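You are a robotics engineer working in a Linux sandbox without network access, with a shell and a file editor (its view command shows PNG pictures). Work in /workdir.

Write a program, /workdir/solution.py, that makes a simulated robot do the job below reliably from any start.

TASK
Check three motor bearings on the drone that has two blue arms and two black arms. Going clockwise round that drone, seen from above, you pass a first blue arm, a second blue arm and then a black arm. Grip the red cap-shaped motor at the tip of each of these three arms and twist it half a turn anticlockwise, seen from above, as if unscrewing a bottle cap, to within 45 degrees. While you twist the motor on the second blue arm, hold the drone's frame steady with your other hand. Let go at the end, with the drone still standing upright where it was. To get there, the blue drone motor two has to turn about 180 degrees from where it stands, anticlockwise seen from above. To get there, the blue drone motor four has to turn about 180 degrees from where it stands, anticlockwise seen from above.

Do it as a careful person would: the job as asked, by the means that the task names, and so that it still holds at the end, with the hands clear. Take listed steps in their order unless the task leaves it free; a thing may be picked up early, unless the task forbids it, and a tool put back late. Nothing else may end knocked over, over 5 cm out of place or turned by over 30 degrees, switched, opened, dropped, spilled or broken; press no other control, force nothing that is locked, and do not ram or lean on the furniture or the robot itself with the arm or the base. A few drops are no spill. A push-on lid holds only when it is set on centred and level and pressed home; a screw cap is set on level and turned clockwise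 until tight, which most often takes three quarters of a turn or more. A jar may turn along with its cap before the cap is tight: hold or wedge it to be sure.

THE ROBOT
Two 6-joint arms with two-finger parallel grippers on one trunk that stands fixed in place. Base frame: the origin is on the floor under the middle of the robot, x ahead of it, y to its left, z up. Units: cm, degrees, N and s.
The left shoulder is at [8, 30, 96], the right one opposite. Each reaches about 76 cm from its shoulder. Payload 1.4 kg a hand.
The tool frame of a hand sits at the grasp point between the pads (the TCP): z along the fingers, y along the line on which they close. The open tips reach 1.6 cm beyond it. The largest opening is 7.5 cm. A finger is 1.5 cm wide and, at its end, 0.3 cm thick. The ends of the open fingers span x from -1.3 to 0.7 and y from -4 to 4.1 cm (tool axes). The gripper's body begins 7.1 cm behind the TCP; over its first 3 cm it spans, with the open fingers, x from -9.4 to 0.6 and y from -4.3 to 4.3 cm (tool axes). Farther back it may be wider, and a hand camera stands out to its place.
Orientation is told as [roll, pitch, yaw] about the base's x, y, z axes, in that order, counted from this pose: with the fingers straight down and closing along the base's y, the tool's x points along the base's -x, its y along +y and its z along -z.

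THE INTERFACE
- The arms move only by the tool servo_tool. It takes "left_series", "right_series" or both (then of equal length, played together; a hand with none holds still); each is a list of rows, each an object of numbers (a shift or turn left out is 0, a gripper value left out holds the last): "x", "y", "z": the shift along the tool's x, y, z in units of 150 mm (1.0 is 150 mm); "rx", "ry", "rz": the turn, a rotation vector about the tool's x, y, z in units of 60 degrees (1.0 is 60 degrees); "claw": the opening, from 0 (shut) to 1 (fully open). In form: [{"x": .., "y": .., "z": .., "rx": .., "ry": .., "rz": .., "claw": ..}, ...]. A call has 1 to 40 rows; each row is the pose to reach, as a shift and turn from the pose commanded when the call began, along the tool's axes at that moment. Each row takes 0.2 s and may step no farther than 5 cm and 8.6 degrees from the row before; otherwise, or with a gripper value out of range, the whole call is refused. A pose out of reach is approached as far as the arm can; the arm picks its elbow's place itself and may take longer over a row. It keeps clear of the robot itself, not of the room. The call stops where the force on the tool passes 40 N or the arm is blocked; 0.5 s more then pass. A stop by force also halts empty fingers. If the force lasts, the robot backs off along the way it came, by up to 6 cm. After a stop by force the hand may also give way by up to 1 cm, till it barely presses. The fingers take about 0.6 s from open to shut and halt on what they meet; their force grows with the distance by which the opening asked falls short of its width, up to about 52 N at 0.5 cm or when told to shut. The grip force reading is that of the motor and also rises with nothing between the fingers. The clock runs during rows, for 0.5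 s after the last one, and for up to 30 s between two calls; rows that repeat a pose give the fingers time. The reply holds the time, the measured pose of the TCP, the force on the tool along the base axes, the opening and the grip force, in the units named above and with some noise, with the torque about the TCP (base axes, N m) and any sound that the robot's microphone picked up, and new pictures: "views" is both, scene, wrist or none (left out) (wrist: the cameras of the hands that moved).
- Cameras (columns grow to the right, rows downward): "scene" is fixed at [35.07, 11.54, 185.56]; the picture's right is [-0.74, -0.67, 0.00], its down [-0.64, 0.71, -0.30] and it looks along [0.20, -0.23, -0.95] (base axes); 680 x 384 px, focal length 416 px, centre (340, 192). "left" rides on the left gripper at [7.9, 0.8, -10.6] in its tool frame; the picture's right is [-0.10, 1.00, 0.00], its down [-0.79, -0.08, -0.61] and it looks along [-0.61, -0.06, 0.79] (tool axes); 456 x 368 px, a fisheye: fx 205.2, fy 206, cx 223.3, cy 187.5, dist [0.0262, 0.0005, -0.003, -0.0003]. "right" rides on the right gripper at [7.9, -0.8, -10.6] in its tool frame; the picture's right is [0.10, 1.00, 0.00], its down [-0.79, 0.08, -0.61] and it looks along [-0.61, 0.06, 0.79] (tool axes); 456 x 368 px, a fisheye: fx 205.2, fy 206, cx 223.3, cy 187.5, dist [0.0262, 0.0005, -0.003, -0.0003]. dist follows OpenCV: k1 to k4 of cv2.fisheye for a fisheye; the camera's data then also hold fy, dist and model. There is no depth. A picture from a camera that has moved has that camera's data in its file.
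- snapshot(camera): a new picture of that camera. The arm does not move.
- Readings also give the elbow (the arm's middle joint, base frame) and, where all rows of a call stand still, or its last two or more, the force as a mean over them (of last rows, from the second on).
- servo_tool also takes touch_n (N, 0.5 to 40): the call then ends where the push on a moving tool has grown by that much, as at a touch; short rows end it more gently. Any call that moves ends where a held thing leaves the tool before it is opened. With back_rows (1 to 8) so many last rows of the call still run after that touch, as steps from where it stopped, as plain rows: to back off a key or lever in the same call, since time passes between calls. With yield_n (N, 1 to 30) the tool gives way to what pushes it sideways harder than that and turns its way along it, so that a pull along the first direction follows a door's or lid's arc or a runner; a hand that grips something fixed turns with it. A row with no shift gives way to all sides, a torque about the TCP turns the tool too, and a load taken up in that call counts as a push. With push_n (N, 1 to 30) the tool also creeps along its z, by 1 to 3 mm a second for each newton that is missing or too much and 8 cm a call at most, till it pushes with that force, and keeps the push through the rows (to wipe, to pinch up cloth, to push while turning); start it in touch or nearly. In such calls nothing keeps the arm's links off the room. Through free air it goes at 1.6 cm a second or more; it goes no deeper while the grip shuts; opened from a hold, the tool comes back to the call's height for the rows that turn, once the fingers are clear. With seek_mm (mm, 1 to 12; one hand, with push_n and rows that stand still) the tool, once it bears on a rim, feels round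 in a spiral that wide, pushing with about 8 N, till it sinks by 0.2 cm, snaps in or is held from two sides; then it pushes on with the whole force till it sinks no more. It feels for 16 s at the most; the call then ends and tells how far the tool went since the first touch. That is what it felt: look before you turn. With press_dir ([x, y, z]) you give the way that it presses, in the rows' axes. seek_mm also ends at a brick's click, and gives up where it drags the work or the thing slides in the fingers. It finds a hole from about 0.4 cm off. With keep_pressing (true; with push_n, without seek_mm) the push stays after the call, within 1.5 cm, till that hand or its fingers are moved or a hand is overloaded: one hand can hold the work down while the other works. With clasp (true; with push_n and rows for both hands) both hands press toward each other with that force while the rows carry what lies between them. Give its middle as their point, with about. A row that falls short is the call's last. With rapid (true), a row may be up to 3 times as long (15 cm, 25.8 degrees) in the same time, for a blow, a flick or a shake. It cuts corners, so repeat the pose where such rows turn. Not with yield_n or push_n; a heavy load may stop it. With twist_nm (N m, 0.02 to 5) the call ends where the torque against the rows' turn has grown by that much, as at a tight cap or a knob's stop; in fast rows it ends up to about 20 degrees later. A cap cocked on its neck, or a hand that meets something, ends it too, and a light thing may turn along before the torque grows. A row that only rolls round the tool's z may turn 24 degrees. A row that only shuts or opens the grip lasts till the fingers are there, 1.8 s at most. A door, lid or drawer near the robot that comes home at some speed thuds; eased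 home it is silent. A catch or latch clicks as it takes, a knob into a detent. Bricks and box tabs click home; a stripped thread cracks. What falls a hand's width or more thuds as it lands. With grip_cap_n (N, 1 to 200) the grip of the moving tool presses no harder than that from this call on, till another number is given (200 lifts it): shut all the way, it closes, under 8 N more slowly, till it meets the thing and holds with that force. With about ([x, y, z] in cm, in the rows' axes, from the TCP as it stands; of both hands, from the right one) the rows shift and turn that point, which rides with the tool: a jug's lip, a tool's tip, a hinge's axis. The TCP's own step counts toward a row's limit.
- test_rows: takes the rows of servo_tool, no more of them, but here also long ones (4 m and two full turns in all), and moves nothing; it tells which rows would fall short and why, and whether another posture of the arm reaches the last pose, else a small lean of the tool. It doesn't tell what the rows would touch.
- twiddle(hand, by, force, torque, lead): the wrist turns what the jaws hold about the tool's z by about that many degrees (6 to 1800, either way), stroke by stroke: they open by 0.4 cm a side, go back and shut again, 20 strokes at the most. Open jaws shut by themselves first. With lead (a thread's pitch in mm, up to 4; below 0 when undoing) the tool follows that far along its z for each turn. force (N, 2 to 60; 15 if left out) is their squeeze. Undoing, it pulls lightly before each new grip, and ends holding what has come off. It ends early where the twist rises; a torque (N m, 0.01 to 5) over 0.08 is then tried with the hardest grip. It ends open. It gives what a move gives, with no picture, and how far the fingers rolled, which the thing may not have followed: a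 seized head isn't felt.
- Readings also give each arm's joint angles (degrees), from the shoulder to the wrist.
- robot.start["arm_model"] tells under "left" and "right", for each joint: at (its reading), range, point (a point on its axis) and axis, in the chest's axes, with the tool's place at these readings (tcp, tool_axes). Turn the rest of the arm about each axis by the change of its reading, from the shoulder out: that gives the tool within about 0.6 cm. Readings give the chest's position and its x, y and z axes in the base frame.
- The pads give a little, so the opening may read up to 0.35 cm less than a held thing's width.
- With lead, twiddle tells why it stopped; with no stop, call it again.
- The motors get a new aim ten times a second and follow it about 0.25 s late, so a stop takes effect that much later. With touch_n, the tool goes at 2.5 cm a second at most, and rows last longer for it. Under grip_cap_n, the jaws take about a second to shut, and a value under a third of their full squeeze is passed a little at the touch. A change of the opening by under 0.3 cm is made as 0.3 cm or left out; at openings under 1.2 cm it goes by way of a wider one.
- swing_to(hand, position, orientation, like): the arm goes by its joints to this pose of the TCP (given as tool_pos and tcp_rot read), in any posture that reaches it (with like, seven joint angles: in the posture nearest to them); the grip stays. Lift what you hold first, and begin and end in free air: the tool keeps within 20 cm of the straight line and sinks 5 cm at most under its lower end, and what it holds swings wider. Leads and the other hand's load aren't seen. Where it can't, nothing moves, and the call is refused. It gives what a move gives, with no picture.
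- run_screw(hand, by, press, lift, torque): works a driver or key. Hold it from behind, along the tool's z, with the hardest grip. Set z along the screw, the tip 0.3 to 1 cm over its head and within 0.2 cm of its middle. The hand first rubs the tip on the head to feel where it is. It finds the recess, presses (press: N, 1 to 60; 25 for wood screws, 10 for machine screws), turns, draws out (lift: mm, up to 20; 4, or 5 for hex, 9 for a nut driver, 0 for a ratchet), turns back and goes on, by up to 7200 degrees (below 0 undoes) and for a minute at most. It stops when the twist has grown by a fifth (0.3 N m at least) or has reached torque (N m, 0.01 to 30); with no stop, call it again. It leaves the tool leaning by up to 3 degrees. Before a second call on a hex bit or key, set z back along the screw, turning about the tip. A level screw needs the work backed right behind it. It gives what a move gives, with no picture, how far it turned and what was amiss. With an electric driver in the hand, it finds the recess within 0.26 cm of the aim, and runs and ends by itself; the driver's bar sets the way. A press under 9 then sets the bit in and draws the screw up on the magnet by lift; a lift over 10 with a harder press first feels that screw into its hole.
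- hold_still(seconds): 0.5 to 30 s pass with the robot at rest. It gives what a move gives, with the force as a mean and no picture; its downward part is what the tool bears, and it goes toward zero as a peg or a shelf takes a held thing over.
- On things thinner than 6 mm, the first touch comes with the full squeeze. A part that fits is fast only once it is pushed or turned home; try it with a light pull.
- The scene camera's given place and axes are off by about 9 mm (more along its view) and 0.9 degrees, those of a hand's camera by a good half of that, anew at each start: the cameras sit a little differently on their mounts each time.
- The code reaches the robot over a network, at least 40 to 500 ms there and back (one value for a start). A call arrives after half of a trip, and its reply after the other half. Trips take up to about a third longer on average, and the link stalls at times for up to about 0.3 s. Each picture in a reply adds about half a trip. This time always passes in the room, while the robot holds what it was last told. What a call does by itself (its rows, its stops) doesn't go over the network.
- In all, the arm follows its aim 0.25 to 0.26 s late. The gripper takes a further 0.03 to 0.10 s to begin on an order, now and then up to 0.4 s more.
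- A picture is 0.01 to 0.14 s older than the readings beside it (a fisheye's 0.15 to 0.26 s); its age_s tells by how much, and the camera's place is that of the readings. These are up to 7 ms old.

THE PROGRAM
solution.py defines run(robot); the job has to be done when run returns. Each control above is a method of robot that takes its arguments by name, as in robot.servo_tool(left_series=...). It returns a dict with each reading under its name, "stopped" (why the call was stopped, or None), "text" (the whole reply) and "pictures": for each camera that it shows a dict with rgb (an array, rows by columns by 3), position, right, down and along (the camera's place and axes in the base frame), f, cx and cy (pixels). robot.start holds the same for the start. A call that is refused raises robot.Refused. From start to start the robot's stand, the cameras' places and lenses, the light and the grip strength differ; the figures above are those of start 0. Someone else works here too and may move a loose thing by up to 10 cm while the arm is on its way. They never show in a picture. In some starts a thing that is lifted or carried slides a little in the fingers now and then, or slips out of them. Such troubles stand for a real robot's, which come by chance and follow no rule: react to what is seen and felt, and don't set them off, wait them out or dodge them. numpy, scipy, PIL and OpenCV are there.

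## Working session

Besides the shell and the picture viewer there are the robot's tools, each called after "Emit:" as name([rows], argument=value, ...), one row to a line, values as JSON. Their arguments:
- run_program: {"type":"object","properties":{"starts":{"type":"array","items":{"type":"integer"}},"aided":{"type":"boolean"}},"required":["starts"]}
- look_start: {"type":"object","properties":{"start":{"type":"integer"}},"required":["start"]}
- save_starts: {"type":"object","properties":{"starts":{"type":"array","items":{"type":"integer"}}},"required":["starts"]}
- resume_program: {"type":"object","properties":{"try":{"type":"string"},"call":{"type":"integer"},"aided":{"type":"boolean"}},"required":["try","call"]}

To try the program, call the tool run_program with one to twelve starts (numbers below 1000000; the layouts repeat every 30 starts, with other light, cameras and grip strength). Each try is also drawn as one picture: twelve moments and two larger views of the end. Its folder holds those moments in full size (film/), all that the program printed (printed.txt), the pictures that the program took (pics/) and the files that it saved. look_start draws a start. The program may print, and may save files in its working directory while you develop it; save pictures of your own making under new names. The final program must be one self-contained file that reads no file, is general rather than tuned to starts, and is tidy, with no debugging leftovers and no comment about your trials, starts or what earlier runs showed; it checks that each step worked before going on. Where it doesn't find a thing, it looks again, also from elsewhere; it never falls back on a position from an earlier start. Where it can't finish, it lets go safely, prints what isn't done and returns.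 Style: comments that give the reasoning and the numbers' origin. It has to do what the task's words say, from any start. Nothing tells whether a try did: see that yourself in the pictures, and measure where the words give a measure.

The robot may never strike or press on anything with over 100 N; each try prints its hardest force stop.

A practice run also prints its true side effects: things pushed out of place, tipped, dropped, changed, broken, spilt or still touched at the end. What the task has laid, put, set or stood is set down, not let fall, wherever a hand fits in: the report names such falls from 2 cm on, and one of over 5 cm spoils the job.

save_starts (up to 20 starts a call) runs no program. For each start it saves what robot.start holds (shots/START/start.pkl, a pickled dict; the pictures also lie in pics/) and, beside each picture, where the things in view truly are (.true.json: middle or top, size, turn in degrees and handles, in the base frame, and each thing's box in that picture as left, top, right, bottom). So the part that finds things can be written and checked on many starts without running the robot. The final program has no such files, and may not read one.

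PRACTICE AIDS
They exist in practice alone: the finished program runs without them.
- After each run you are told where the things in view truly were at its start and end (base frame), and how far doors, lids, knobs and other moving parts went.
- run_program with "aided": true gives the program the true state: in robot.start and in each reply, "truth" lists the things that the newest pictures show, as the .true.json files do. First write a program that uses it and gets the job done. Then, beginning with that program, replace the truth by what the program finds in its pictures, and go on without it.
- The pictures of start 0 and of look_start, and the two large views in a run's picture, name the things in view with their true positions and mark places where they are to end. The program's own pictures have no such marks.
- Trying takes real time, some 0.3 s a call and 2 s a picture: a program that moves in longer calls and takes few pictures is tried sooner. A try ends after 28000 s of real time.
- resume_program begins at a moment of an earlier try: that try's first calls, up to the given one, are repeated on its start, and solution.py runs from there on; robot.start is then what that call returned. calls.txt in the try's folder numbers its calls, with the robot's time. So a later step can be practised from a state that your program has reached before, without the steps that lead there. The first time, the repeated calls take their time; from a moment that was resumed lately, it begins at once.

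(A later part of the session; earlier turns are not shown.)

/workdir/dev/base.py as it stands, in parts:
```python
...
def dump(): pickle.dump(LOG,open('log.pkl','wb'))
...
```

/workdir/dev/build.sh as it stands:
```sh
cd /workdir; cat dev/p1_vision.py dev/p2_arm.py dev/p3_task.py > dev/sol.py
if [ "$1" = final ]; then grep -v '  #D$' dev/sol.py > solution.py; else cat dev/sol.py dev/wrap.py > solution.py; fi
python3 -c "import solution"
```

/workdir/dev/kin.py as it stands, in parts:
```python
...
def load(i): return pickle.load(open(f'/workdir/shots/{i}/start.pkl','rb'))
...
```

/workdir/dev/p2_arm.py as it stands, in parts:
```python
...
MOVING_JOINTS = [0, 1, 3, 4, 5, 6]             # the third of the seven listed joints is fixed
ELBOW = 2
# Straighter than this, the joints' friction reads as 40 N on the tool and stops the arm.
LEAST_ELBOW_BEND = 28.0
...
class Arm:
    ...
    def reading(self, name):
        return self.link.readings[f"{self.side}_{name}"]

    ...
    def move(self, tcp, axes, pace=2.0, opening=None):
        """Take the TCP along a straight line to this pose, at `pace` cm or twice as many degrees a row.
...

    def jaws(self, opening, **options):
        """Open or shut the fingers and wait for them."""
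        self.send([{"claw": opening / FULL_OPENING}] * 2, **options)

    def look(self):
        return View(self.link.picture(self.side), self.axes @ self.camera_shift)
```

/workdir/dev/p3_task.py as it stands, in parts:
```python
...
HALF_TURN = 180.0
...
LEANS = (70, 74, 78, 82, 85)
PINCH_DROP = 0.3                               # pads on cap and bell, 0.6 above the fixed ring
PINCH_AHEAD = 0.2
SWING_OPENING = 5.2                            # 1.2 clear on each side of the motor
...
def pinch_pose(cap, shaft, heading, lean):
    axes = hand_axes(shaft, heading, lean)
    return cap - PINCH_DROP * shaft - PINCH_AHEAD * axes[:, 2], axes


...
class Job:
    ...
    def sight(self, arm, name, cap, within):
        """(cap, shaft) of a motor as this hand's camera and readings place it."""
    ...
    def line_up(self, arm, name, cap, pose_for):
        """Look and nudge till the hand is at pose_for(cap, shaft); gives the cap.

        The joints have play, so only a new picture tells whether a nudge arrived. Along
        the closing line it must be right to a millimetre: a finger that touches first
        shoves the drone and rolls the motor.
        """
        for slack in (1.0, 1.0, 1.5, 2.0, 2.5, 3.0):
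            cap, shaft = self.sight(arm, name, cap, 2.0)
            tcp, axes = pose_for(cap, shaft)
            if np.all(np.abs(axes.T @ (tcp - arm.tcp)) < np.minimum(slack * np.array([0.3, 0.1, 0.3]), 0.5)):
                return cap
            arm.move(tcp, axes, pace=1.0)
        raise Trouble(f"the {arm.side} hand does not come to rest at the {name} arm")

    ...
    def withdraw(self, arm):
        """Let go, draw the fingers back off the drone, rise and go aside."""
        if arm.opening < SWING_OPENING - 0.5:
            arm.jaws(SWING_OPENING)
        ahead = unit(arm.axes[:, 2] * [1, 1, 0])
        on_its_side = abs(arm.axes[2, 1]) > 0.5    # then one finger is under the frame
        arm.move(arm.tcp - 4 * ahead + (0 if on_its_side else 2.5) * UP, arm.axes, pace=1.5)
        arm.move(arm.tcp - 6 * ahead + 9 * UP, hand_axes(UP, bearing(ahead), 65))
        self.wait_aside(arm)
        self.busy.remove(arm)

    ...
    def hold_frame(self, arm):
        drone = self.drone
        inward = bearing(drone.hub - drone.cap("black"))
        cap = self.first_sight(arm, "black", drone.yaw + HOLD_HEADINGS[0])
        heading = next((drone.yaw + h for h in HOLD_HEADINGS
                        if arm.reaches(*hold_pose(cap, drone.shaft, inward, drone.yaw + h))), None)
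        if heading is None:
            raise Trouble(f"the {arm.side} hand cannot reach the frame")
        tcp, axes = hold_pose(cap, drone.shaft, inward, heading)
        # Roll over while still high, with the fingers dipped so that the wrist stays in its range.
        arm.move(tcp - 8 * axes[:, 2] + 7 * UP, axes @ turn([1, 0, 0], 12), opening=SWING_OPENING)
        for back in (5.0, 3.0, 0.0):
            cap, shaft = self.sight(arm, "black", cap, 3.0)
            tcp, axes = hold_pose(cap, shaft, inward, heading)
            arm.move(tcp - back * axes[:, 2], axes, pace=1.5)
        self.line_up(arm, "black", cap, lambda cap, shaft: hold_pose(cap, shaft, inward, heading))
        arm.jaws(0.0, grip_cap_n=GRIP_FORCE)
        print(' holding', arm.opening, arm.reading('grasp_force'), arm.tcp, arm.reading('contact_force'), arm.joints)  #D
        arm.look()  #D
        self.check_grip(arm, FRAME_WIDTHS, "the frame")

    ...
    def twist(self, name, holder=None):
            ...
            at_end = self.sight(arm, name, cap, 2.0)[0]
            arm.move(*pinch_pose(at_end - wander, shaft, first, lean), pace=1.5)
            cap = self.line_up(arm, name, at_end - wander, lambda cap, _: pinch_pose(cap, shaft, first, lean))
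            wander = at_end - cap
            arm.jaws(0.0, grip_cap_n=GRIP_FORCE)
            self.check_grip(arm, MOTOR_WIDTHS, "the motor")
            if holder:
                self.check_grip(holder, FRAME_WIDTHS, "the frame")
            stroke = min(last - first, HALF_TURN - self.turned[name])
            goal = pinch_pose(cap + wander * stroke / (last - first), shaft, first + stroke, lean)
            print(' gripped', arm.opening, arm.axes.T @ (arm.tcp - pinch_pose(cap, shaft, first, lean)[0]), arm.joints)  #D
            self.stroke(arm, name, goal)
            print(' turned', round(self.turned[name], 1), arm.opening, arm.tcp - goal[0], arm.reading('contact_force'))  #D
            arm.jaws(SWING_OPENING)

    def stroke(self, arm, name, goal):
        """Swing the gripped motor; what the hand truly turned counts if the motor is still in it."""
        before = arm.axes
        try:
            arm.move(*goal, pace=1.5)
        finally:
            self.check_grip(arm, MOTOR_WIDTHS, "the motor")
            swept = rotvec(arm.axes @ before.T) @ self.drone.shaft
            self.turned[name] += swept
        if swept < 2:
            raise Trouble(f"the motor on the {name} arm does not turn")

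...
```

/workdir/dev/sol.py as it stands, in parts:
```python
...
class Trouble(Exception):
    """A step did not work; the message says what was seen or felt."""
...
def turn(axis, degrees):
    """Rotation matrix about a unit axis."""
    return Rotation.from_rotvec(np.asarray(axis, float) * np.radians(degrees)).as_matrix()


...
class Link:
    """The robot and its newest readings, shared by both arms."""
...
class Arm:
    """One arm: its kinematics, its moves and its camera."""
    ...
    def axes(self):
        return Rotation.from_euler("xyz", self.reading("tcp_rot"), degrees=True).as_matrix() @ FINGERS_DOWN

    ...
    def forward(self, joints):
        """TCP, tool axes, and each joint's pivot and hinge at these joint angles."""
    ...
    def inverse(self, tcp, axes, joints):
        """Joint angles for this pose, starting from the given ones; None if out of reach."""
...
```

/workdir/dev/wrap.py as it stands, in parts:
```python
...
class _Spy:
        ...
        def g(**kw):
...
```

View /tmp/a.png

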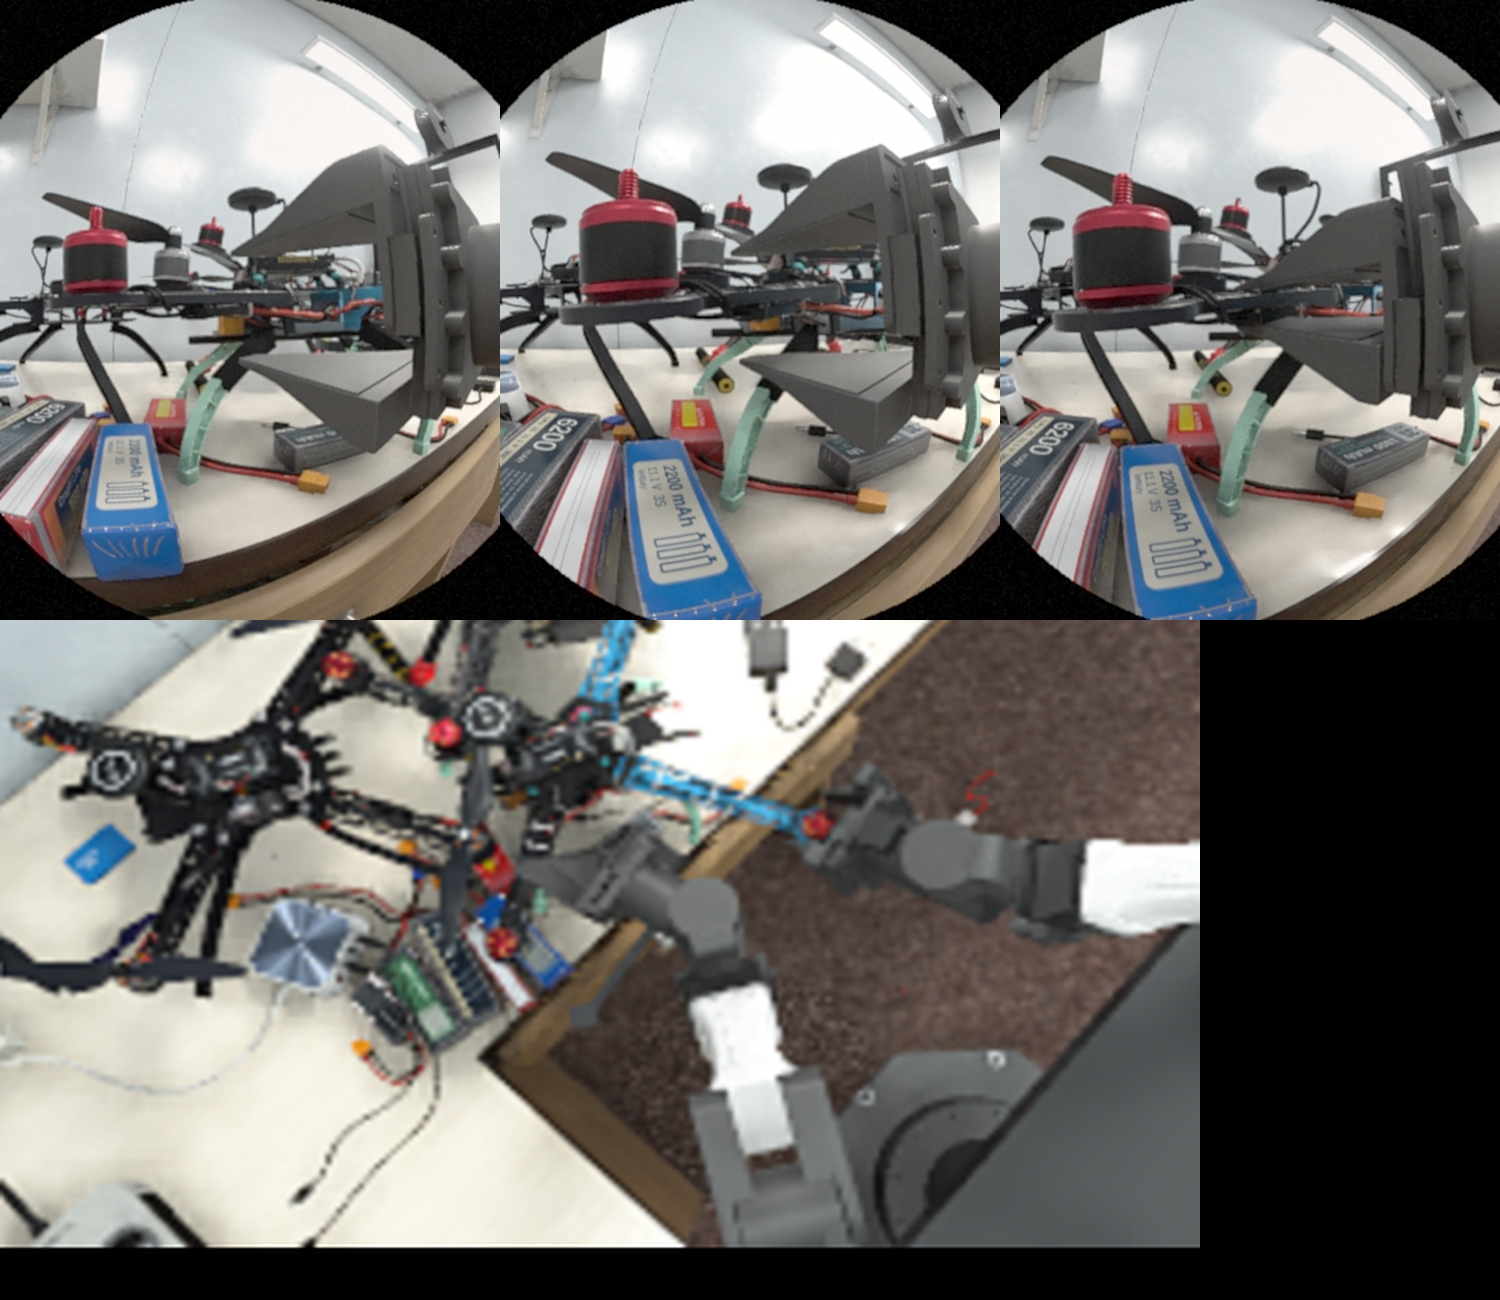

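```bash
cd /workdir/dev; cat > an2.py <<'E'
import pickle,sys,numpy as np
from sol import *
np.set_printoptions(precision=2,suppress=True,linewidth=200,formatter={'float':lambda x:'%6.2f'%x})
def series(run,side):
    log=pickle.load(open(f'../runs/{run}/log.pkl','rb'))
    class R: start=log[0][2]
    L=Link(R); a=Arm(L,side)
    p,A=a.forward(a.joints)[:2]; qc=a.joints; qm=a.joints
    out=[]
    for i,(n,k,r) in enumerate(log):
        if n!='servo_tool' or side+'_series' not in k: continue
        row=k[side+'_series'][-1]; g=lambda s:np.array([row.get(x,0) for x in s])
        p=p+A@g('xyz')*15; A=A@turn(g(['rx','ry','rz']),60)
        L.readings={**L.readings,**r}
        q=a.inverse(p,A,a.joints)
        if q is None: q=qc*np.nan
        out.append((i,len(k[side+'_series']),q-qc,a.joints-qm,q-a.joints,a.joints,row.get('claw'),a.tcp))
        qc,qm=q,a.joints
    return out
if __name__=='__main__':
    for o in series(sys.argv[1],sys.argv[2])[int(sys.argv[3]):int(sys.argv[4])]:
        print('%3d %2d'%o[:2],'dcmd',o[2],'dmeas',o[3],'lag',o[4],'' if o[6] is None else '%.1f'%o[6])
E
python3 an2.py 008_start0 right 0 42
```

```text
  3 15 dcmd [  0.43 -47.92  32.30 -54.37  -0.68   0.48] dmeas [  0.20 -47.40  31.90 -53.90  -0.80   0.30] lag [  0.23  -0.52   0.40  -0.47   0.12   0.18] 1.0
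  6 11 dcmd [ 13.87  56.97 -49.26  -1.75  22.63   2.70] dmeas [ 13.80  55.70 -48.40  -2.90  22.40   2.50] lag [  0.29   0.75  -0.46   0.68   0.34   0.38] 
  8  5 dcmd [ -0.27  12.00  -9.40 -13.93  -1.20  -4.39] dmeas [ -0.10  11.90  -9.00 -13.10  -0.80  -3.80] lag [  0.12   0.85  -0.86  -0.15  -0.06  -0.21] 0.7
 10 10 dcmd [ -6.57  10.28  -3.20 -16.54 -21.40  -5.23] dmeas [ -6.20  10.10  -3.20 -16.30 -21.30  -5.30] lag [ -0.25   1.04  -0.86  -0.39  -0.15  -0.14] 
 12 11 dcmd [  7.83  10.56 -15.25   2.39  37.81   2.64] dmeas [  7.40  10.80 -15.70   1.40  37.20   2.40] lag [  0.18   0.80  -0.41   0.60   0.46   0.10] 
 14  2 dcmd [  0.23  -0.84   1.53   0.03   0.16  -0.55] dmeas [  0.10   0.30   1.00   0.40   0.10  -0.40] lag [  0.31  -0.34   0.12   0.23   0.53  -0.05] 
 16  3 dcmd [  0.12  -0.78  -1.80   0.20   0.19   0.54] dmeas [  0.20  -0.50  -1.20   0.30   0.40   0.30] lag [  0.23  -0.62  -0.48   0.13   0.32   0.19] 
 18  2 dcmd [  0.00   0.00  -0.00   0.00   0.00   0.00] dmeas [  0.00   0.00  -0.50   0.50   0.10   0.20] lag [  0.23  -0.62   0.02  -0.36   0.22  -0.01] 0.0
 19 12 dcmd [ -8.61  -9.30  17.33  -4.08 -39.04  -2.92] dmeas [ -8.20  -9.20  16.30  -5.80 -38.70  -3.60] lag [ -0.18  -0.72   1.05   1.35  -0.13   0.67] 
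 20  2 dcmd [  0.00  -0.01   0.02  -0.01   0.01   0.00] dmeas [  0.00   0.00   0.00   0.70   0.10   0.10] lag [ -0.18  -0.73   1.07   0.64  -0.22   0.58] 0.7
 22 12 dcmd [  8.58  10.23 -15.97   4.93  39.11   4.04] dmeas [  8.20   8.70 -14.20   4.40  38.60   4.50] lag [  0.21   0.80  -0.70   1.17   0.29   0.12] 
 24  2 dcmd [  0.00   0.00  -0.00   0.00   0.00   0.00] dmeas [  0.00   0.00  -0.10   0.70  -0.10   0.10] lag [  0.21   0.80  -0.60   0.47   0.39   0.02] 0.0
 25 12 dcmd [ -8.55  -9.95  14.48  -3.75 -38.88  -4.25] dmeas [ -8.00  -8.30  13.90  -4.10 -37.60  -5.00] lag [ -0.35  -0.85  -0.02   0.82  -0.89   0.77] 
 26  2 dcmd [ -0.00   0.00  -0.00   0.00  -0.00   0.00] dmeas [ -0.10  -0.10   0.10   0.00  -0.50   0.10] lag [ -0.25  -0.75  -0.12   0.82  -0.39   0.67] 0.7
 28 12 dcmd [  8.42  11.45 -17.78   4.80  38.49   4.18] dmeas [  8.00   9.40 -16.70   4.90  37.80   4.90] lag [  0.18   1.30  -1.19   0.72   0.31  -0.05] 
 30  2 dcmd [ -0.05   1.32  -1.29  -1.12  -0.31  -1.92] dmeas [  0.10   1.60  -1.60  -0.50   0.00  -1.90] lag [  0.03   1.02  -0.89   0.09  -0.00  -0.07] 
 32  2 dcmd [  0.00  -0.02   0.03  -0.01   0.00   0.00] dmeas [  0.00   0.30  -0.90   0.60   0.20   0.00] lag [  0.03   0.71   0.04  -0.52  -0.20  -0.07] 0.0
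 33 12 dcmd [ -8.48 -11.71  17.81  -2.69 -38.51  -1.75] dmeas [ -8.20 -10.30  17.40  -4.70 -38.40  -2.90] lag [ -0.24  -0.70   0.45   1.50  -0.32   1.08] 
 34  2 dcmd [  0.00  -0.01   0.02  -0.02   0.01   0.00] dmeas [  0.00   0.00   0.00   0.50   0.00   0.40] lag [ -0.24  -0.71   0.48   0.98  -0.31   0.68] 0.7
 36 12 dcmd [  8.51  11.01 -17.56   4.81  38.90   3.84] dmeas [  8.10   9.40 -16.60   5.40  38.30   4.40] lag [  0.18   0.90  -0.49   0.39   0.29   0.12] 
 38  2 dcmd [ -0.00  -0.00   0.00  -0.00  -0.00  -0.00] dmeas [  0.00   0.00  -0.10   0.00   0.10   0.00] lag [  0.18   0.90  -0.39   0.39   0.19   0.12] 0.0
 39 12 dcmd [ -8.44 -10.82  16.90  -4.77 -38.66  -4.29] dmeas [ -8.00  -9.10  16.10  -5.80 -38.10  -4.70] lag [ -0.26  -0.82   0.42   1.43  -0.37   0.52] 
 40  2 dcmd [  0.00  -0.01   0.03  -0.02   0.01   0.00] dmeas [  0.00  -0.10   0.00   0.40   0.00   0.00] lag [ -0.26  -0.73   0.44   1.01  -0.36   0.53] 0.7
 42 12 dcmd [  8.38  11.61 -18.07   5.08  38.47   4.18] dmeas [  8.00   9.60 -16.20   5.10  37.70   4.70] lag [  0.12   1.28  -1.43   0.99   0.41   0.00] 
 44  2 dcmd [  0.02   1.81  -2.97   0.46   0.24  -1.97] dmeas [  0.00   2.10  -3.50   1.00   0.40  -1.70] lag [  0.15   0.99  -0.89   0.46   0.25  -0.27] 
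 46  2 dcmd [ -0.00  -0.00   0.00  -0.00  -0.00  -0.00] dmeas [  0.00   0.00  -0.10   0.00   0.00  -0.10] lag [  0.15   0.99  -0.79   0.46   0.25  -0.17] 0.0
 47 12 dcmd [ -8.42 -12.64  19.43  -4.65 -38.65  -1.90] dmeas [ -8.00 -10.80  18.20  -5.00 -38.10  -3.20] lag [ -0.28  -0.85   0.43   0.80  -0.31   1.13] 
 48  2 dcmd [ -0.00   0.01  -0.02   0.02  -0.01   0.00] dmeas [  0.00   0.00   0.40   0.50   0.00   0.80] lag [ -0.28  -0.84   0.01   0.32  -0.32   0.33] 0.7
 50 12 dcmd [  8.40  12.35 -20.43   5.20  38.55   3.44] dmeas [  7.90  10.40 -19.20   4.70  37.70   3.50] lag [  0.23   1.11  -1.22   0.82   0.54   0.27] 
 52  2 dcmd [ -0.02   0.53  -0.03  -0.15   0.02  -1.25] dmeas [  0.00   0.80  -1.20   0.70   0.40  -0.70] lag [  0.21   0.85  -0.06  -0.03   0.16  -0.28] 
 54  2 dcmd [ -0.00   0.24   1.24  -1.05  -0.56  -0.01] dmeas [  0.10   0.30   1.00  -0.60  -0.20   0.00] lag [  0.10   0.79   0.18  -0.47  -0.21  -0.28] 
 56  2 dcmd [ -0.10  -0.03  -1.74   1.25  -0.42   0.07] dmeas [  0.00   0.10  -1.50   0.90  -0.10   0.00] lag [  0.00   0.66  -0.06  -0.12  -0.53  -0.21] 
 58  2 dcmd [  0.00  -0.02   0.04  -0.02   0.00   0.00] dmeas [  0.00   0.10   0.10  -0.20   0.00  -0.10] lag [  0.00   0.54  -0.11   0.06  -0.53  -0.11] 0.0
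 59 11 dcmd [ -7.72 -12.53  19.87  -5.02 -35.28  -2.02] dmeas [ -7.50 -11.10  19.10  -6.00 -35.50  -2.90] lag [ -0.22  -0.89   0.66   1.04  -0.31   0.77] 
 60  2 dcmd [ -0.00  -0.00   0.00  -0.00  -0.00  -0.00] dmeas [  0.00  -0.10   0.60   0.00   0.10   0.20] lag [ -0.22  -0.79   0.06   1.04  -0.41   0.57] 0.7
 61  5 dcmd [  0.26 -12.27  17.22  -5.75   0.41   0.03] dmeas [  0.10 -11.80  16.80  -4.40   0.10   0.10] lag [ -0.06  -1.26   0.48  -0.32  -0.10   0.50] 
 62  7 dcmd [ -0.82 -11.86 -18.58  50.71  -1.17   8.03] dmeas [ -0.70 -12.90 -17.70  50.10  -1.00   8.20] lag [ -0.18  -0.22  -0.40   0.30  -0.27   0.33] 
 63 11 dcmd [ -7.08 -57.40  67.55 -13.92  -0.90  -1.73] dmeas [ -7.40 -57.10  66.60 -13.90  -1.40  -1.40] lag [  0.14  -0.52   0.55   0.28   0.23  -0.00] 1.0
 83 10 dcmd [  7.47   0.31  12.32   0.75 -28.09 -22.99] dmeas [  7.00  -0.30  12.30   0.70 -28.10 -22.90] lag [  0.62   0.09   0.57   0.33   0.24  -0.09] 
 85  5 dcmd [  9.25  13.81   2.33 -30.04   5.50   9.60] dmeas [  9.70  13.40   3.00 -29.50   5.40   9.30] lag [  0.17   0.50  -0.10  -0.21   0.33   0.21] 0.7
 87 17 dcmd [ -6.55  22.70 -27.85  29.76 -29.59 -27.92] dmeas [ -6.30  22.40 -26.90  28.40 -29.00 -27.00] lag [ -0.08   0.80  -1.05   1.16  -0.26  -0.71] 
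 89 21 dcmd [ 22.84  -4.77  22.79 -41.80  73.61  42.93] dmeas [ 22.60  -4.60  22.40 -40.30  73.10  41.90] lag [  0.16   0.63  -0.66  -0.34   0.24   0.32] 
```

```bash
cd /workdir/dev; cat > an3.py <<'E'
import pickle,sys,numpy as np
from sol import *
np.set_printoptions(precision=2,suppress=True,linewidth=200,formatter={'float':lambda x:'%6.2f'%x})
log=pickle.load(open(f'../runs/{sys.argv[1]}/log.pkl','rb'))
class R: start=log[0][2]
L=Link(R); A={s:Arm(L,s) for s in ('left','right')}
off={s:A[s].axes.T@(np.array(R.start['pictures'][s]['position'])-A[s].tcp) for s in A}
for i,(n,k,r) in enumerate(log[:62]):
    if n=='snapshot' and k['camera']!='scene':
        a=A[k['camera']]; p=r['pictures'][k['camera']]
        print(i,'cam drift',np.array(p['position'])-a.tcp-a.axes@off[a.side],'t',L.readings['t'],r.get('taken'),p.get('age_s'))
    L.readings={**L.readings,**r}
print(log[13][2]['text'])
E
python3 an3.py 008_start0
```

```text
2 cam drift [  0.08   0.00  -0.05] t 3.6  0.228
4 cam drift [  0.01   0.01  -0.02] t 7.5  0.208
7 cam drift [ -0.06  -0.03   0.00] t 10.8  0.216
9 cam drift [ -0.02   0.04   0.02] t 12.8  0.212
11 cam drift [  0.02  -0.01   0.04] t 15.7  0.212
13 cam drift [ -0.03   0.01   0.01] t 18.8  0.226
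15 cam drift [ -0.02  -0.01   0.04] t 20.1  0.205
17 cam drift [ -0.06   0.04   0.01] t 21.7  0.207
21 cam drift [  0.00   0.02   0.03] t 28.6  0.229
23 cam drift [ -0.04   0.01   0.00] t 31.9  0.223
27 cam drift [  0.01  -0.02   0.01] t 38.9  0.212
29 cam drift [ -0.04   0.03   0.02] t 42.2  0.203
31 cam drift [ -0.02   0.04   0.03] t 43.5  0.215
35 cam drift [ -0.01   0.01   0.02] t 50.5  0.214
37 cam drift [ -0.03   0.02   0.01] t 53.8  0.218
41 cam drift [ -0.03  -0.01  -0.01] t 60.8  0.207
43 cam drift [ -0.04   0.04   0.01] t 64.1  0.211
45 cam drift [ -0.04  -0.01   0.01] t 65.4  0.216
49 cam drift [  0.01   0.02   0.01] t 72.2  0.225
51 cam drift [ -0.05  -0.01   0.01] t 75.5  0.229
53 cam drift [ -0.04   0.03  -0.00] t 76.8  0.208
55 cam drift [ -0.04   0.01   0.04] t 78.1  0.199
57 cam drift [ -0.08   0.01   0.04] t 79.4  0.201
taken
```

```bash
cd /workdir; python3 - <<'E'
s=open('dev/p2_arm.py').read()
s=s.replace('''    def jaws(self''','''    def shift_across(self, distance):
        """Shift the fingers a little along their closing line by one wrist joint alone.

        The shoulder and elbow stay at rest, so their friction does not spoil the height.
        """
        joints = self.joints
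        tcp, axes, pivots, hinges = self.forward(joints)
        gains = np.radians(np.cross(hinges, tcp - pivots) @ axes[:, 1])    # cm per degree
        wrist = max(WRIST, key=lambda k: abs(gains[k]))
        joints[wrist] += distance / gains[wrist]
        at, at_axes = self.forward(joints)[:2]
        self.move(self.tcp + at - tcp, self.axes @ axes.T @ at_axes)

    def jaws(self''')
s=s.replace("ELBOW = 2\n","ELBOW, WRIST = 2, (3, 4)\n")
open('dev/p2_arm.py','w').write(s)
s=open('dev/p3_task.py').read()
a=s.index("        for slack in (1.0"); b=s.index('        raise Trouble(f"the {arm.side} hand does not come')
s=s[:a]+'''        for allowed in np.linspace(0.1, 0.3, 10):
            cap, shaft = self.sight(arm, name, cap, 2.0)
            tcp, axes = pose_for(cap, shaft)
            miss = axes.T @ (tcp - arm.tcp)
            if np.any(np.abs(miss) > (0.45, 0.9, 0.5)):
                arm.move(tcp, axes, pace=1.0)
            elif abs(miss[1]) > allowed:
                arm.shift_across(miss[1])
            else:
                return cap
'''+s[b:]
a=s.index("            stroke = min(last"); b=s.index("            arm.jaws(SWING_OPENING)\n\n    def stroke")
s=s[:a]+'''            angle = min(last - first, HALF_TURN - self.turned[name])
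            print(' gripped', arm.opening, arm.axes.T @ (arm.tcp - pinch_pose(cap, shaft, first, lean)[0]), arm.joints)  #D
            self.stroke(arm, name, cap, angle, wander * angle / (last - first))
            print(' turned', round(self.turned[name], 1), arm.opening, arm.reading('contact_force'))  #D
'''+s[b:]
a=s.index("    def stroke(self"); b=s.index("        finally:")
s=s[:a]+'''    def stroke(self, arm, name, cap, angle, wander):
        """Swing the hand about the gripped motor; what it truly turned counts if the grip held."""
        before, swing = arm.axes, turn(self.drone.shaft, angle)
        try:
            arm.move(cap + wander + swing @ (arm.tcp - cap), swing @ before, pace=1.5)
'''+s[b:]
s=s.replace("PINCH_DROP = 0.3  ","PINCH_DROP = 0.25 ")
s=s.replace("        arm.look()  #D\n","")
open('dev/p3_task.py','w').write(s)
E
cat > dev/wrap.py <<'E'


import pickle, builtins
np.set_printoptions(precision=2, suppress=True, linewidth=200)
_run = run
_out = []
def print(*a):
    line = ' '.join(map(str, a)); _out.append(line)
    if line[0].isupper(): builtins.print(line)
class _Spy:
    def __init__(s, robot):
        s._r = robot; s.start = robot.start; s.Refused = robot.Refused; s.log = [('start', {}, robot.start)]; s.last = None
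    def __getattr__(s, n):
        f = getattr(s._r, n)
        def g(**kw):
            r = f(**kw); s.log.append((n, kw, r))
            if r.get('truth'):
                T = {x['name']: x for x in r['truth']}
                d = T.get('blue-armed drone')
                now = (d and (d['centre'], d['yaw'], d['tilt']), [v['now'] for k, v in T.items() if 'blue drone motor' in k])
                if now != s.last: print('      TRUE', len(s.log) - 1, *now)
                s.last = now
            return r
        return g
def run(robot):
    spy = _Spy(robot)
    try: _run(spy)
    finally:
        pickle.dump(spy.log, open('log.pkl', 'wb'))
        open('debug.txt', 'w').write('\n'.join(_out) + '\n')
E
sh dev/build.sh
```

```text
(no output)
```

Emit:
run_program(starts=[1,2,4,5,6,8], aided=true)

```text
start 1: the program ran to its end; ended at 290 s after 155 calls; force stops 0; side effects: none; picture: runs/009_start1/film.png
truly, at the start (base frame, cm): blue-armed drone middle [64.4, 2.2, 88.0], turned -90.0 degrees; blue drone motor one middle [41.7, -5.1, 90.8], turned to -0.0 degrees (shut 0.0, open 360.0); blue drone motor two middle [56.0, 21.2, 88.2], turned to 0.0 degrees (shut 0.0, open 360.0); blue drone motor four middle [72.7, -16.4, 92.7], turned to -0.0 degrees (shut 0.0, open 360.0); two-pin plug middle [55.0, -27.7, 76.7], turned -86.0 degrees; long usb cable middle [54.8, 38.1, 77.9]; slim battery middle [56.6, 22.9, 77.7], turned 168.0 degrees; small battery red lead middle [56.5, 36.4, 76.4]; adapter cord middle [55.0, -19.4, 76.6]; small battery black lead middle [56.9, 36.3, 76.5]; short usb cable middle [57.8, 37.3, 77.5]; green-label battery middle [59.8, 30.2, 77.5], turned 168.0 degrees; big battery middle [59.5, 25.6,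 77.8], turned 162.0 degrees; blue battery middle [57.0, 19.4, 77.3], turned 176.0 degrees; small battery middle [61.7, 33.7, 77.0], turned 174.0 degrees; small battery plug middle [60.5, 37.8, 76.4], turned -96.0 degrees
truly, at the end (base frame, cm): blue-armed drone middle [64.0, 1.8, 88.0], turned -88.0 degrees; blue drone motor one middle [41.6, -6.2, 90.8], turned to 181.6 degrees (shut 0.0, open 360.0); blue drone motor two middle [55.0, 20.5, 88.2], turned to 172.1 degrees (shut 0.0, open 360.0); blue drone motor four middle [72.9, -16.5, 92.7], turned to 170.9 degrees (shut 0.0, open 360.0); skid drone motor three middle [65.9, -23.2, 90.1], turned to 0.0 degrees (shut 0.0, open 360.0); silver-nut propeller middle [64.4, 15.4, 92.2], turned -90.0 degrees; black drone motor one middle [64.4, 15.4, 90.0], turned to -0.0 degrees (shut 0.0, open 360.0); two-pin plug middle [55.0, -27.7, 76.7], turned -86.0 degrees; long usb cable middle [54.8, 38.1, 77.9]; slim battery middle [56.6, 22.9, 77.7], turned 168.0 degrees; adapter cord middle [55.0, -19.4, 76.6]; big battery middle [59.5, 25.6, 77.8], turned 162.0 degrees; short usb cable middle [57.8, 37.3, 77.5]; green-label battery middle [59.8, 30.2, 77.5], turned 168.0 degrees; small battery red lead middle [56.5, 36.4, 76.4]; small battery black lead middle [56.9, 36.3, 76.5]
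truly, parts that move: blue drone motor one turns from 0 (shut) to 360 (open) degrees: -0 at the start, -0 to 181.6 on the way, 181.6 at the end; blue drone motor two turns from 0 (shut) to 360 (open) degrees: 0 at the start, -0.1 to 172.1 on the way, 172.1 at the end; blue drone motor four turns from 0 (shut) to 360 (open) degrees: -0 at the start, -0.6 to 170.9 on the way, 170.9 at the end; skid drone motor three turns from 0 (shut) to 360 (open) degrees: 0 at the start, 0 to 0 on the way, 0 at the end; printer power key slides from 0 (shut) to 2 (open) mm: -0 at the start, -0 to -0 on the way, -0 at the end; black drone motor one turns from 0 (shut) to 360 (open) degrees: -0 at the start, -0 to -0 on the way, -0 at the end; printer preheat key slides from 0 (shut) to 2 (open) mm: -0 at the start, -0 to -0 on the way, -0 at the end; skid drone motor one turns from 0 (shut) to 360 (open) degrees: 0 at the start, 0 to 0 on the way, 0 at the end
Motor on the first blue arm: turned by 179 degrees.
Motor on the second blue arm: turned by 178 degrees.
Motor on the black arm: turned by 179 degrees.

start 2: the program ran to its end; ended at 287 s after 168 calls; force stops 0; side effects: none; picture: runs/009_start2/film.png
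truly, at the start (base frame, cm): blue-armed drone middle [64.4, -7.8, 88.0], turned -90.0 degrees; blue drone motor one middle [41.7, -15.1, 90.8], turned to -0.0 degrees (shut 0.0, open 360.0); blue drone motor two middle [56.0, 11.2, 88.2], turned to 0.0 degrees (shut 0.0, open 360.0); blue drone motor four middle [72.7, -26.4, 92.7], turned to -0.0 degrees (shut 0.0, open 360.0); long usb cable middle [54.8, 28.1, 77.9]; adapter cord middle [55.0, -29.4, 76.6]; two-pin plug middle [55.0, -37.7, 76.7], turned -86.0 degrees; small battery red lead middle [56.5, 26.4, 76.4]; long cable small plug middle [50.0, 43.9, 76.3], turned 0.0 degrees; small battery black lead middle [56.9, 26.3, 76.5]; short usb cable middle [57.8, 27.3, 77.5]; short cable small plug middle [54.0, 40.9, 76.3], turned 0.0 degrees; grey battery plug middle [53.3, -17.6, 76.4], turned -177.0 degrees; small battery plug middle [60.5, 27.8, 76.4], turned -96.0 degrees; green-label battery middle [59.8, 20.2, 77.5], turned 168.0 degrees; small battery middle [61.7, 23.7, 77.0], turned 174.0 degrees
truly, at the end (base frame, cm): blue-armed drone middle [64.7, -8.0, 88.0], turned -91.0 degrees; blue drone motor one middle [41.8, -14.8, 90.8], turned to 186.1 degrees (shut 0.0, open 360.0); blue drone motor two middle [56.8, 11.2, 88.2], turned to 179.9 degrees (shut 0.0, open 360.0); blue drone motor four middle [72.5, -26.9, 92.7], turned to 167.8 degrees (shut 0.0, open 360.0); skid drone motor three middle [65.9, -33.2, 90.1], turned to 0.0 degrees (shut 0.0, open 360.0); long usb cable middle [54.8, 28.1, 77.9]; short usb cable middle [57.8, 27.3, 77.5]; small battery red lead middle [56.5, 26.4, 76.4]; small battery black lead middle [56.9, 26.3, 76.5]; short cable small plug middle [54.0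, 40.9, 76.3], turned 0.0 degrees; adapter cord middle [55.0, -29.4, 76.6]; long cable small plug middle [50.0, 43.9, 76.3], turned 0.0 degrees; small battery plug middle [60.5, 27.8, 76.4], turned -96.0 degrees; green-label battery middle [59.8, 20.2, 77.5], turned 168.0 degrees; two-pin plug middle [55.0, -37.7, 76.7], turned -86.0 degrees; small battery middle [61.7, 23.7, 77.0], turned 174.0 degrees
truly, parts that move: blue drone motor one turns from 0 (shut) to 360 (open) degrees: -0 at the start, -0 to 186.1 on the way, 186.1 at the end; blue drone motor two turns from 0 (shut) to 360 (open) degrees: 0 at the start, -3.5 to 179.9 on the way, 179.9 at the end; blue drone motor four turns from 0 (shut) to 360 (open) degrees: -0 at the start, -3.2 to 167.8 on the way, 167.8 at the end; skid drone motor three turns from 0 (shut) to 360 (open) degrees: 0 at the start, 0 to 0 on the way, 0 at the end; skid drone motor one turns from 0 (shut) to 360 (open) degrees: 0 at the start, 0 to 0 on the way, 0 at the end; black drone motor two turns from 0 (shut) to 360 (open) degrees: -0 at the start, -0 to -0 on the way, -0 at the end; black drone motor one turns from 0 (shut) to 360 (open) degrees: -0 at the start, -0 to -0 on the way, -0 at the end
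Looking again, as the right hand does not see the motor on the first blue arm.
Motor on the first blue arm: turned by 180 degrees.
Motor on the second blue arm: turned by 180 degrees.
Motor on the black arm: turned by 181 degrees.

start 4: the program ran to its end; ended at 107 s after 73 calls; force stops 0; side effects: none; picture: runs/009_start4/film.png
truly, at the start (base frame, cm): blue-armed drone middle [69.4, -2.8, 88.0], turned -90.0 degrees; blue drone motor one middle [46.7, -10.1, 90.8], turned to -0.0 degrees (shut 0.0, open 360.0); blue drone motor two middle [61.0, 16.2, 88.2], turned to 0.0 degrees (shut 0.0, open 360.0); blue drone motor four middle [77.7, -21.4, 92.7], turned to -0.0 degrees (shut 0.0, open 360.0); long usb cable middle [59.8, 33.1, 77.9]; two-pin plug middle [60.0, -32.7, 76.7], turned -86.0 degrees; adapter cord middle [60.0, -24.4, 76.6]; small battery red lead middle [61.5, 31.4, 76.4]; small battery black lead middle [61.9, 31.3, 76.5]; short usb cable middle [62.8, 32.3, 77.5]; long cable small plug middle [55.0, 48.9, 76.3], turned 0.0 degrees; slim battery middle [61.6, 17.9, 77.7], turned 168.0 degrees; short cable small plug middle [59.0, 45.9, 76.3], turned 0.0 degrees; green-label battery middle [64.8, 25.2, 77.5], turned 168.0 degrees; grey battery plug middle [58.3, -12.6, 76.4], turned -177.0 degrees; small battery plug middle [65.5, 32.8, 76.4], turned -96.0 degrees
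truly, at the end (base frame, cm): blue-armed drone middle [69.4, -2.8, 88.0], turned -90.0 degrees; blue drone motor one middle [46.8, -10.2, 90.8], turned to 0.0 degrees (shut 0.0, open 360.0); blue drone motor two middle [61.0, 16.1, 88.2], turned to 0.0 degrees (shut 0.0, open 360.0); blue drone motor four middle [77.7, -21.4, 92.7], turned to 30.2 degrees (shut 0.0, open 360.0); long usb cable middle [59.8, 33.1, 77.9]; skid drone motor three middle [70.9, -28.2, 90.1], turned to 0.0 degrees (shut 0.0, open 360.0); short usb cable middle [62.8, 32.3, 77.5]; small battery red lead middle [61.5, 31.4, 76.4]; small battery black lead middle [61.9, 31.3, 76.5]; silver-nut propeller middle [69.4, 10.5, 92.2], turned -90.0 degrees; slim battery middle [61.6, 17.9, 77.7], turned 168.0 degrees; green-label battery middle [64.8, 25.2, 77.5], turned 168.0 degrees; black drone motor one middle [69.4, 10.5, 90.0], turned to -0.0 degrees (shut 0.0, open 360.0); big battery middle [64.5, 20.6, 77.8], turned 162.0 degrees; two-pin plug middle [60.0, -32.7, 76.7], turned -86.0 degrees; adapter cord middle [60.0, -24.4, 76.6]
truly, parts that move: blue drone motor one turns from 0 (shut) to 360 (open) degrees: -0 at the start, -0 to -0 on the way, 0 at the end; blue drone motor two turns from 0 (shut) to 360 (open) degrees: 0 at the start, 0 to 0 on the way, 0 at the end; blue drone motor four turns from 0 (shut) to 360 (open) degrees: -0 at the start, -0.6 to 30.2 on the way, 30.2 at the end; skid drone motor three turns from 0 (shut) to 360 (open) degrees: 0 at the start, 0 to 0 on the way, 0 at the end; black drone motor one turns from 0 (shut) to 360 (open) degrees: -0 at the start, -0 to -0 on the way, -0 at the end; skid drone motor one turns from 0 (shut) to 360 (open) degrees: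 0 at the start, 0 to 0 on the way, 0 at the end; black drone motor two turns from 0 (shut) to 360 (open) degrees: -0 at the start, -0 to -0 on the way, -0 at the end
Looking again, as the right hand does not see the motor on the first blue arm.
Looking again, as the right hand does not see the motor on the first blue arm.
Looking again, as the right hand does not see the motor on the first blue arm.
Not finished: the right hand does not see the motor on the first blue arm.
Motor on the first blue arm: turned by 30 degrees, not done.
Motor on the second blue arm: turned by 0 degrees, not done.
Motor on the black arm: turned by 0 degrees, not done.

start 5: the program ran to its end; ended at 254 s after 171 calls; force stops 0; side effects: none; picture: runs/009_start5/film.png
truly, at the start (base frame, cm): blue-armed drone middle [64.4, 2.2, 88.0], turned -90.0 degrees; blue drone motor one middle [41.7, -5.1, 90.8], turned to -0.0 degrees (shut 0.0, open 360.0); blue drone motor two middle [56.0, 21.2, 88.2], turned to 0.0 degrees (shut 0.0, open 360.0); blue drone motor four middle [72.7, -16.4, 92.7], turned to -0.0 degrees (shut 0.0, open 360.0); two-pin plug middle [55.0, -27.7, 76.7], turned -86.0 degrees; long usb cable middle [54.8, 38.1, 77.9]; slim battery middle [56.6, 22.9, 77.7], turned 168.0 degrees; adapter cord middle [55.0, -19.4, 76.6]; small battery black lead middle [56.9, 36.3, 76.5]; short usb cable middle [57.8, 37.3, 77.5]; big battery middle [59.5, 25.6, 77.8], turned 162.0 degrees; green-label battery middle [59.8, 30.2, 77.5], turned 168.0 degrees; blue battery middle [57.0, 19.4, 77.3], turned 176.0 degrees; small battery middle [61.7, 33.7, 77.0], turned 174.0 degrees; mains adapter middle [63.4, -23.2, 77.5], turned 136.0 degrees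; skid drone motor three middle [65.9, -23.2, 90.1], turned to 0.0 degrees (shut 0.0, open 360.0)
truly, at the end (base frame, cm): blue-armed drone middle [64.0, 1.8, 88.0], turned -87.0 degrees; blue drone motor one middle [41.7, -6.6, 90.8], turned to 180.9 degrees (shut 0.0, open 360.0); blue drone motor two middle [54.7, 20.4, 88.2], turned to 168.6 degrees (shut 0.0, open 360.0); blue drone motor four middle [73.2, -16.4, 92.7], turned to 170.1 degrees (shut 0.0, open 360.0); skid drone motor three middle [65.9, -23.2, 90.1], turned to 0.0 degrees (shut 0.0, open 360.0); silver-nut propeller middle [64.4, 15.5, 92.2], turned -90.0 degrees; black drone motor one middle [64.4, 15.5, 90.0], turned to -0.0 degrees (shut 0.0, open 360.0); two-pin plug middle [55.0, -27.7, 76.7], turned -86.0 degrees; long usb cable middle [54.8, 38.1, 77.9]; slim battery middle [56.6, 22.9, 77.7], turned 168.0 degrees; adapter cord middle [55.0, -19.4, 76.6]; big battery middle [59.5, 25.6, 77.8], turned 162.0 degrees; short usb cable middle [57.8, 37.3, 77.5]; green-label battery middle [59.8, 30.2, 77.5], turned 168.0 degrees; small battery black lead middle [56.9, 36.3, 76.5]; blue battery middle [57.0, 19.4, 77.3], turned 176.0 degrees
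truly, parts that move: blue drone motor one turns from 0 (shut) to 360 (open) degrees: -0 at the start, -0 to 180.9 on the way, 180.9 at the end; blue drone motor two turns from 0 (shut) to 360 (open) degrees: 0 at the start, -6.5 to 168.6 on the way, 168.6 at the end; blue drone motor four turns from 0 (shut) to 360 (open) degrees: -0 at the start, -0.7 to 170.1 on the way, 170.1 at the end; skid drone motor three turns from 0 (shut) to 360 (open) degrees: 0 at the start, 0 to 0 on the way, 0 at the end; printer power key slides from 0 (shut) to 2 (open) mm: -0 at the start, -0 to -0 on the way, -0 at the end; black drone motor one turns from 0 (shut) to 360 (open) degrees: -0 at the start, -0 to -0 on the way, -0 at the end; printer preheat key slides from 0 (shut) to 2 (open) mm: -0 at the start, -0 to -0 on the way, -0 at the end; skid drone motor one turns from 0 (shut) to 360 (open) degrees: 0 at the start, 0 to 0 on the way, 0 at the end
Motor on the first blue arm: turned by 180 degrees.
Motor on the second blue arm: turned by 179 degrees.
Motor on the black arm: turned by 178 degrees.

start 6: the program ran to its end; ended at 252 s after 147 calls; force stops 0; side effects: none; picture: runs/009_start6/film.png
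truly, at the start (base frame, cm): blue-armed drone middle [64.4, -7.8, 88.0], turned -90.0 degrees; blue drone motor one middle [41.7, -15.1, 90.8], turned to -0.0 degrees (shut 0.0, open 360.0); blue drone motor two middle [56.0, 11.2, 88.2], turned to 0.0 degrees (shut 0.0, open 360.0); blue drone motor four middle [72.7, -26.4, 92.7], turned to -0.0 degrees (shut 0.0, open 360.0); long usb cable middle [54.8, 28.1, 77.9]; adapter cord middle [55.0, -29.4, 76.6]; two-pin plug middle [55.0, -37.7, 76.7], turned -86.0 degrees; small battery red lead middle [56.5, 26.4, 76.4]; long cable small plug middle [50.0, 43.9, 76.3], turned 0.0 degrees; small battery black lead middle [56.9, 26.3, 76.5]; short usb cable middle [57.8, 27.3, 77.5]; short cable small plug middle [54.0, 40.9, 76.3], turned 0.0 degrees; grey battery plug middle [53.3, -17.6, 76.4], turned -177.0 degrees; small battery plug middle [60.5, 27.8, 76.4], turned -96.0 degrees; green-label battery middle [59.8, 20.2, 77.5], turned 168.0 degrees; grey battery black lead middle [53.8, -12.4, 76.6]
truly, at the end (base frame, cm): blue-armed drone middle [64.8, -7.9, 88.0], turned -89.0 degrees; blue drone motor one middle [42.2, -15.7, 90.8], turned to 184.0 degrees (shut 0.0, open 360.0); blue drone motor two middle [56.1, 10.9, 88.2], turned to 181.6 degrees (shut 0.0, open 360.0); blue drone motor four middle [73.4, -26.4, 92.7], turned to 171.1 degrees (shut 0.0, open 360.0); skid drone motor three middle [65.9, -33.2, 90.1], turned to 0.0 degrees (shut 0.0, open 360.0); long usb cable middle [54.8, 28.1, 77.9]; adapter cord middle [55.0, -29.4, 76.6]; short usb cable middle [57.8, 27.3, 77.5]; two-pin plug middle [55.0, -37.7, 76.7], turned -86.0 degrees; small battery red lead middle [56.5, 26.4, 76.4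]; small battery black lead middle [56.9, 26.3, 76.5]; grey battery plug middle [53.3, -17.6, 76.4], turned -177.0 degrees; small battery plug middle [60.5, 27.8, 76.4], turned -96.0 degrees; green-label battery middle [59.8, 20.2, 77.5], turned 168.0 degrees; mains adapter middle [63.4, -33.2, 77.5], turned 136.0 degrees; silver-nut propeller middle [64.4, 5.4, 92.2], turned -90.0 degrees
truly, parts that move: blue drone motor one turns from 0 (shut) to 360 (open) degrees: -0 at the start, -0 to 184 on the way, 184 at the end; blue drone motor two turns from 0 (shut) to 360 (open) degrees: 0 at the start, -0.3 to 181.6 on the way, 181.6 at the end; blue drone motor four turns from 0 (shut) to 360 (open) degrees: -0 at the start, -0.1 to 171.1 on the way, 171.1 at the end; skid drone motor three turns from 0 (shut) to 360 (open) degrees: 0 at the start, 0 to 0 on the way, 0 at the end; skid drone motor one turns from 0 (shut) to 360 (open) degrees: 0 at the start, 0 to 0 on the way, 0 at the end; black drone motor two turns from 0 (shut) to 360 (open) degrees: -0 at the start, -0 to -0 on the way, -0 at the end; black drone motor one turns from 0 (shut) to 360 (open) degrees: -0 at the start, -0 to -0 on the way, -0 at the end
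Motor on the first blue arm: turned by 179 degrees.
Motor on the second blue arm: turned by 180 degrees.
Motor on the black arm: turned by 180 degrees.

start 8: the program ran to its end; ended at 258 s after 155 calls; force stops 0; side effects: none; picture: runs/009_start8/film.png
truly, at the start (base frame, cm): blue-armed drone middle [69.4, -2.8, 88.0], turned -90.0 degrees; blue drone motor one middle [46.7, -10.1, 90.8], turned to -0.0 degrees (shut 0.0, open 360.0); blue drone motor two middle [61.0, 16.2, 88.2], turned to 0.0 degrees (shut 0.0, open 360.0); blue drone motor four middle [77.7, -21.4, 92.7], turned to -0.0 degrees (shut 0.0, open 360.0); long usb cable middle [59.8, 33.1, 77.9]; two-pin plug middle [60.0, -32.7, 76.7], turned -86.0 degrees; adapter cord middle [60.0, -24.4, 76.6]; small battery red lead middle [61.5, 31.4, 76.4]; small battery black lead middle [61.9, 31.3, 76.5]; short usb cable middle [62.8, 32.3, 77.5]; slim battery middle [61.6, 17.9, 77.7], turned 168.0 degrees; long cable small plug middle [55.0, 48.9, 76.3], turned 0.0 degrees; green-label battery middle [64.8, 25.2, 77.5], turned 168.0 degrees; short cable small plug middle [59.0, 45.9, 76.3], turned 0.0 degrees; grey battery plug middle [58.3, -12.6, 76.4], turned -177.0 degrees; big battery middle [64.5, 20.6, 77.8], turned 162.0 degrees
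truly, at the end (base frame, cm): blue-armed drone middle [69.7, -2.8, 88.0], turned -89.0 degrees; blue drone motor one middle [47.2, -10.6, 90.8], turned to 176.1 degrees (shut 0.0, open 360.0); blue drone motor two middle [60.9, 16.0, 88.2], turned to 176.5 degrees (shut 0.0, open 360.0); blue drone motor four middle [78.4, -21.2, 92.7], turned to 170.9 degrees (shut 0.0, open 360.0); skid drone motor three middle [70.9, -28.2, 90.1], turned to 0.0 degrees (shut 0.0, open 360.0); long usb cable middle [59.8, 33.1, 77.9]; two-pin plug middle [60.0, -32.7, 76.7], turned -86.0 degrees; adapter cord middle [60.0, -24.4, 76.6]; short usb cable middle [62.8, 32.3, 77.5]; silver-nut propeller middle [69.4, 10.4, 92.2], turned -90.0 degrees; small battery black lead middle [61.9, 31.3, 76.5]; black drone motor one middle [69.4, 10.4, 90.0], turned to -0.0 degrees (shut 0.0, open 360.0); slim battery middle [61.6, 17.9, 77.7], turned 168.0 degrees; green-label battery middle [64.8, 25.2, 77.5], turned 168.0 degrees; big battery middle [64.5, 20.6, 77.8], turned 162.0 degrees; small battery plug middle [65.5, 32.8, 76.4], turned -96.0 degrees
truly, parts that move: blue drone motor one turns from 0 (shut) to 360 (open) degrees: -0 at the start, -0 to 176.1 on the way, 176.1 at the end; blue drone motor two turns from 0 (shut) to 360 (open) degrees: 0 at the start, -1.6 to 176.5 on the way, 176.5 at the end; blue drone motor four turns from 0 (shut) to 360 (open) degrees: -0 at the start, -1.3 to 170.9 on the way, 170.9 at the end; skid drone motor three turns from 0 (shut) to 360 (open) degrees: 0 at the start, 0 to 0 on the way, 0 at the end; printer power key slides from 0 (shut) to 2 (open) mm: -0 at the start, -0 to -0 on the way, -0 at the end; black drone motor one turns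 from 0 (shut) to 360 (open) degrees: -0 at the start, -0 to -0 on the way, -0 at the end; skid drone motor one turns from 0 (shut) to 360 (open) degrees: 0 at the start, 0 to 0 on the way, 0 at the end; black drone motor two turns from 0 (shut) to 360 (open) degrees: -0 at the start, -0 to -0 on the way, -0 at the end
Motor on the first blue arm: turned by 180 degrees.
Motor on the second blue arm: turned by 180 degrees.
Motor on the black arm: turned by 179 degrees.
```

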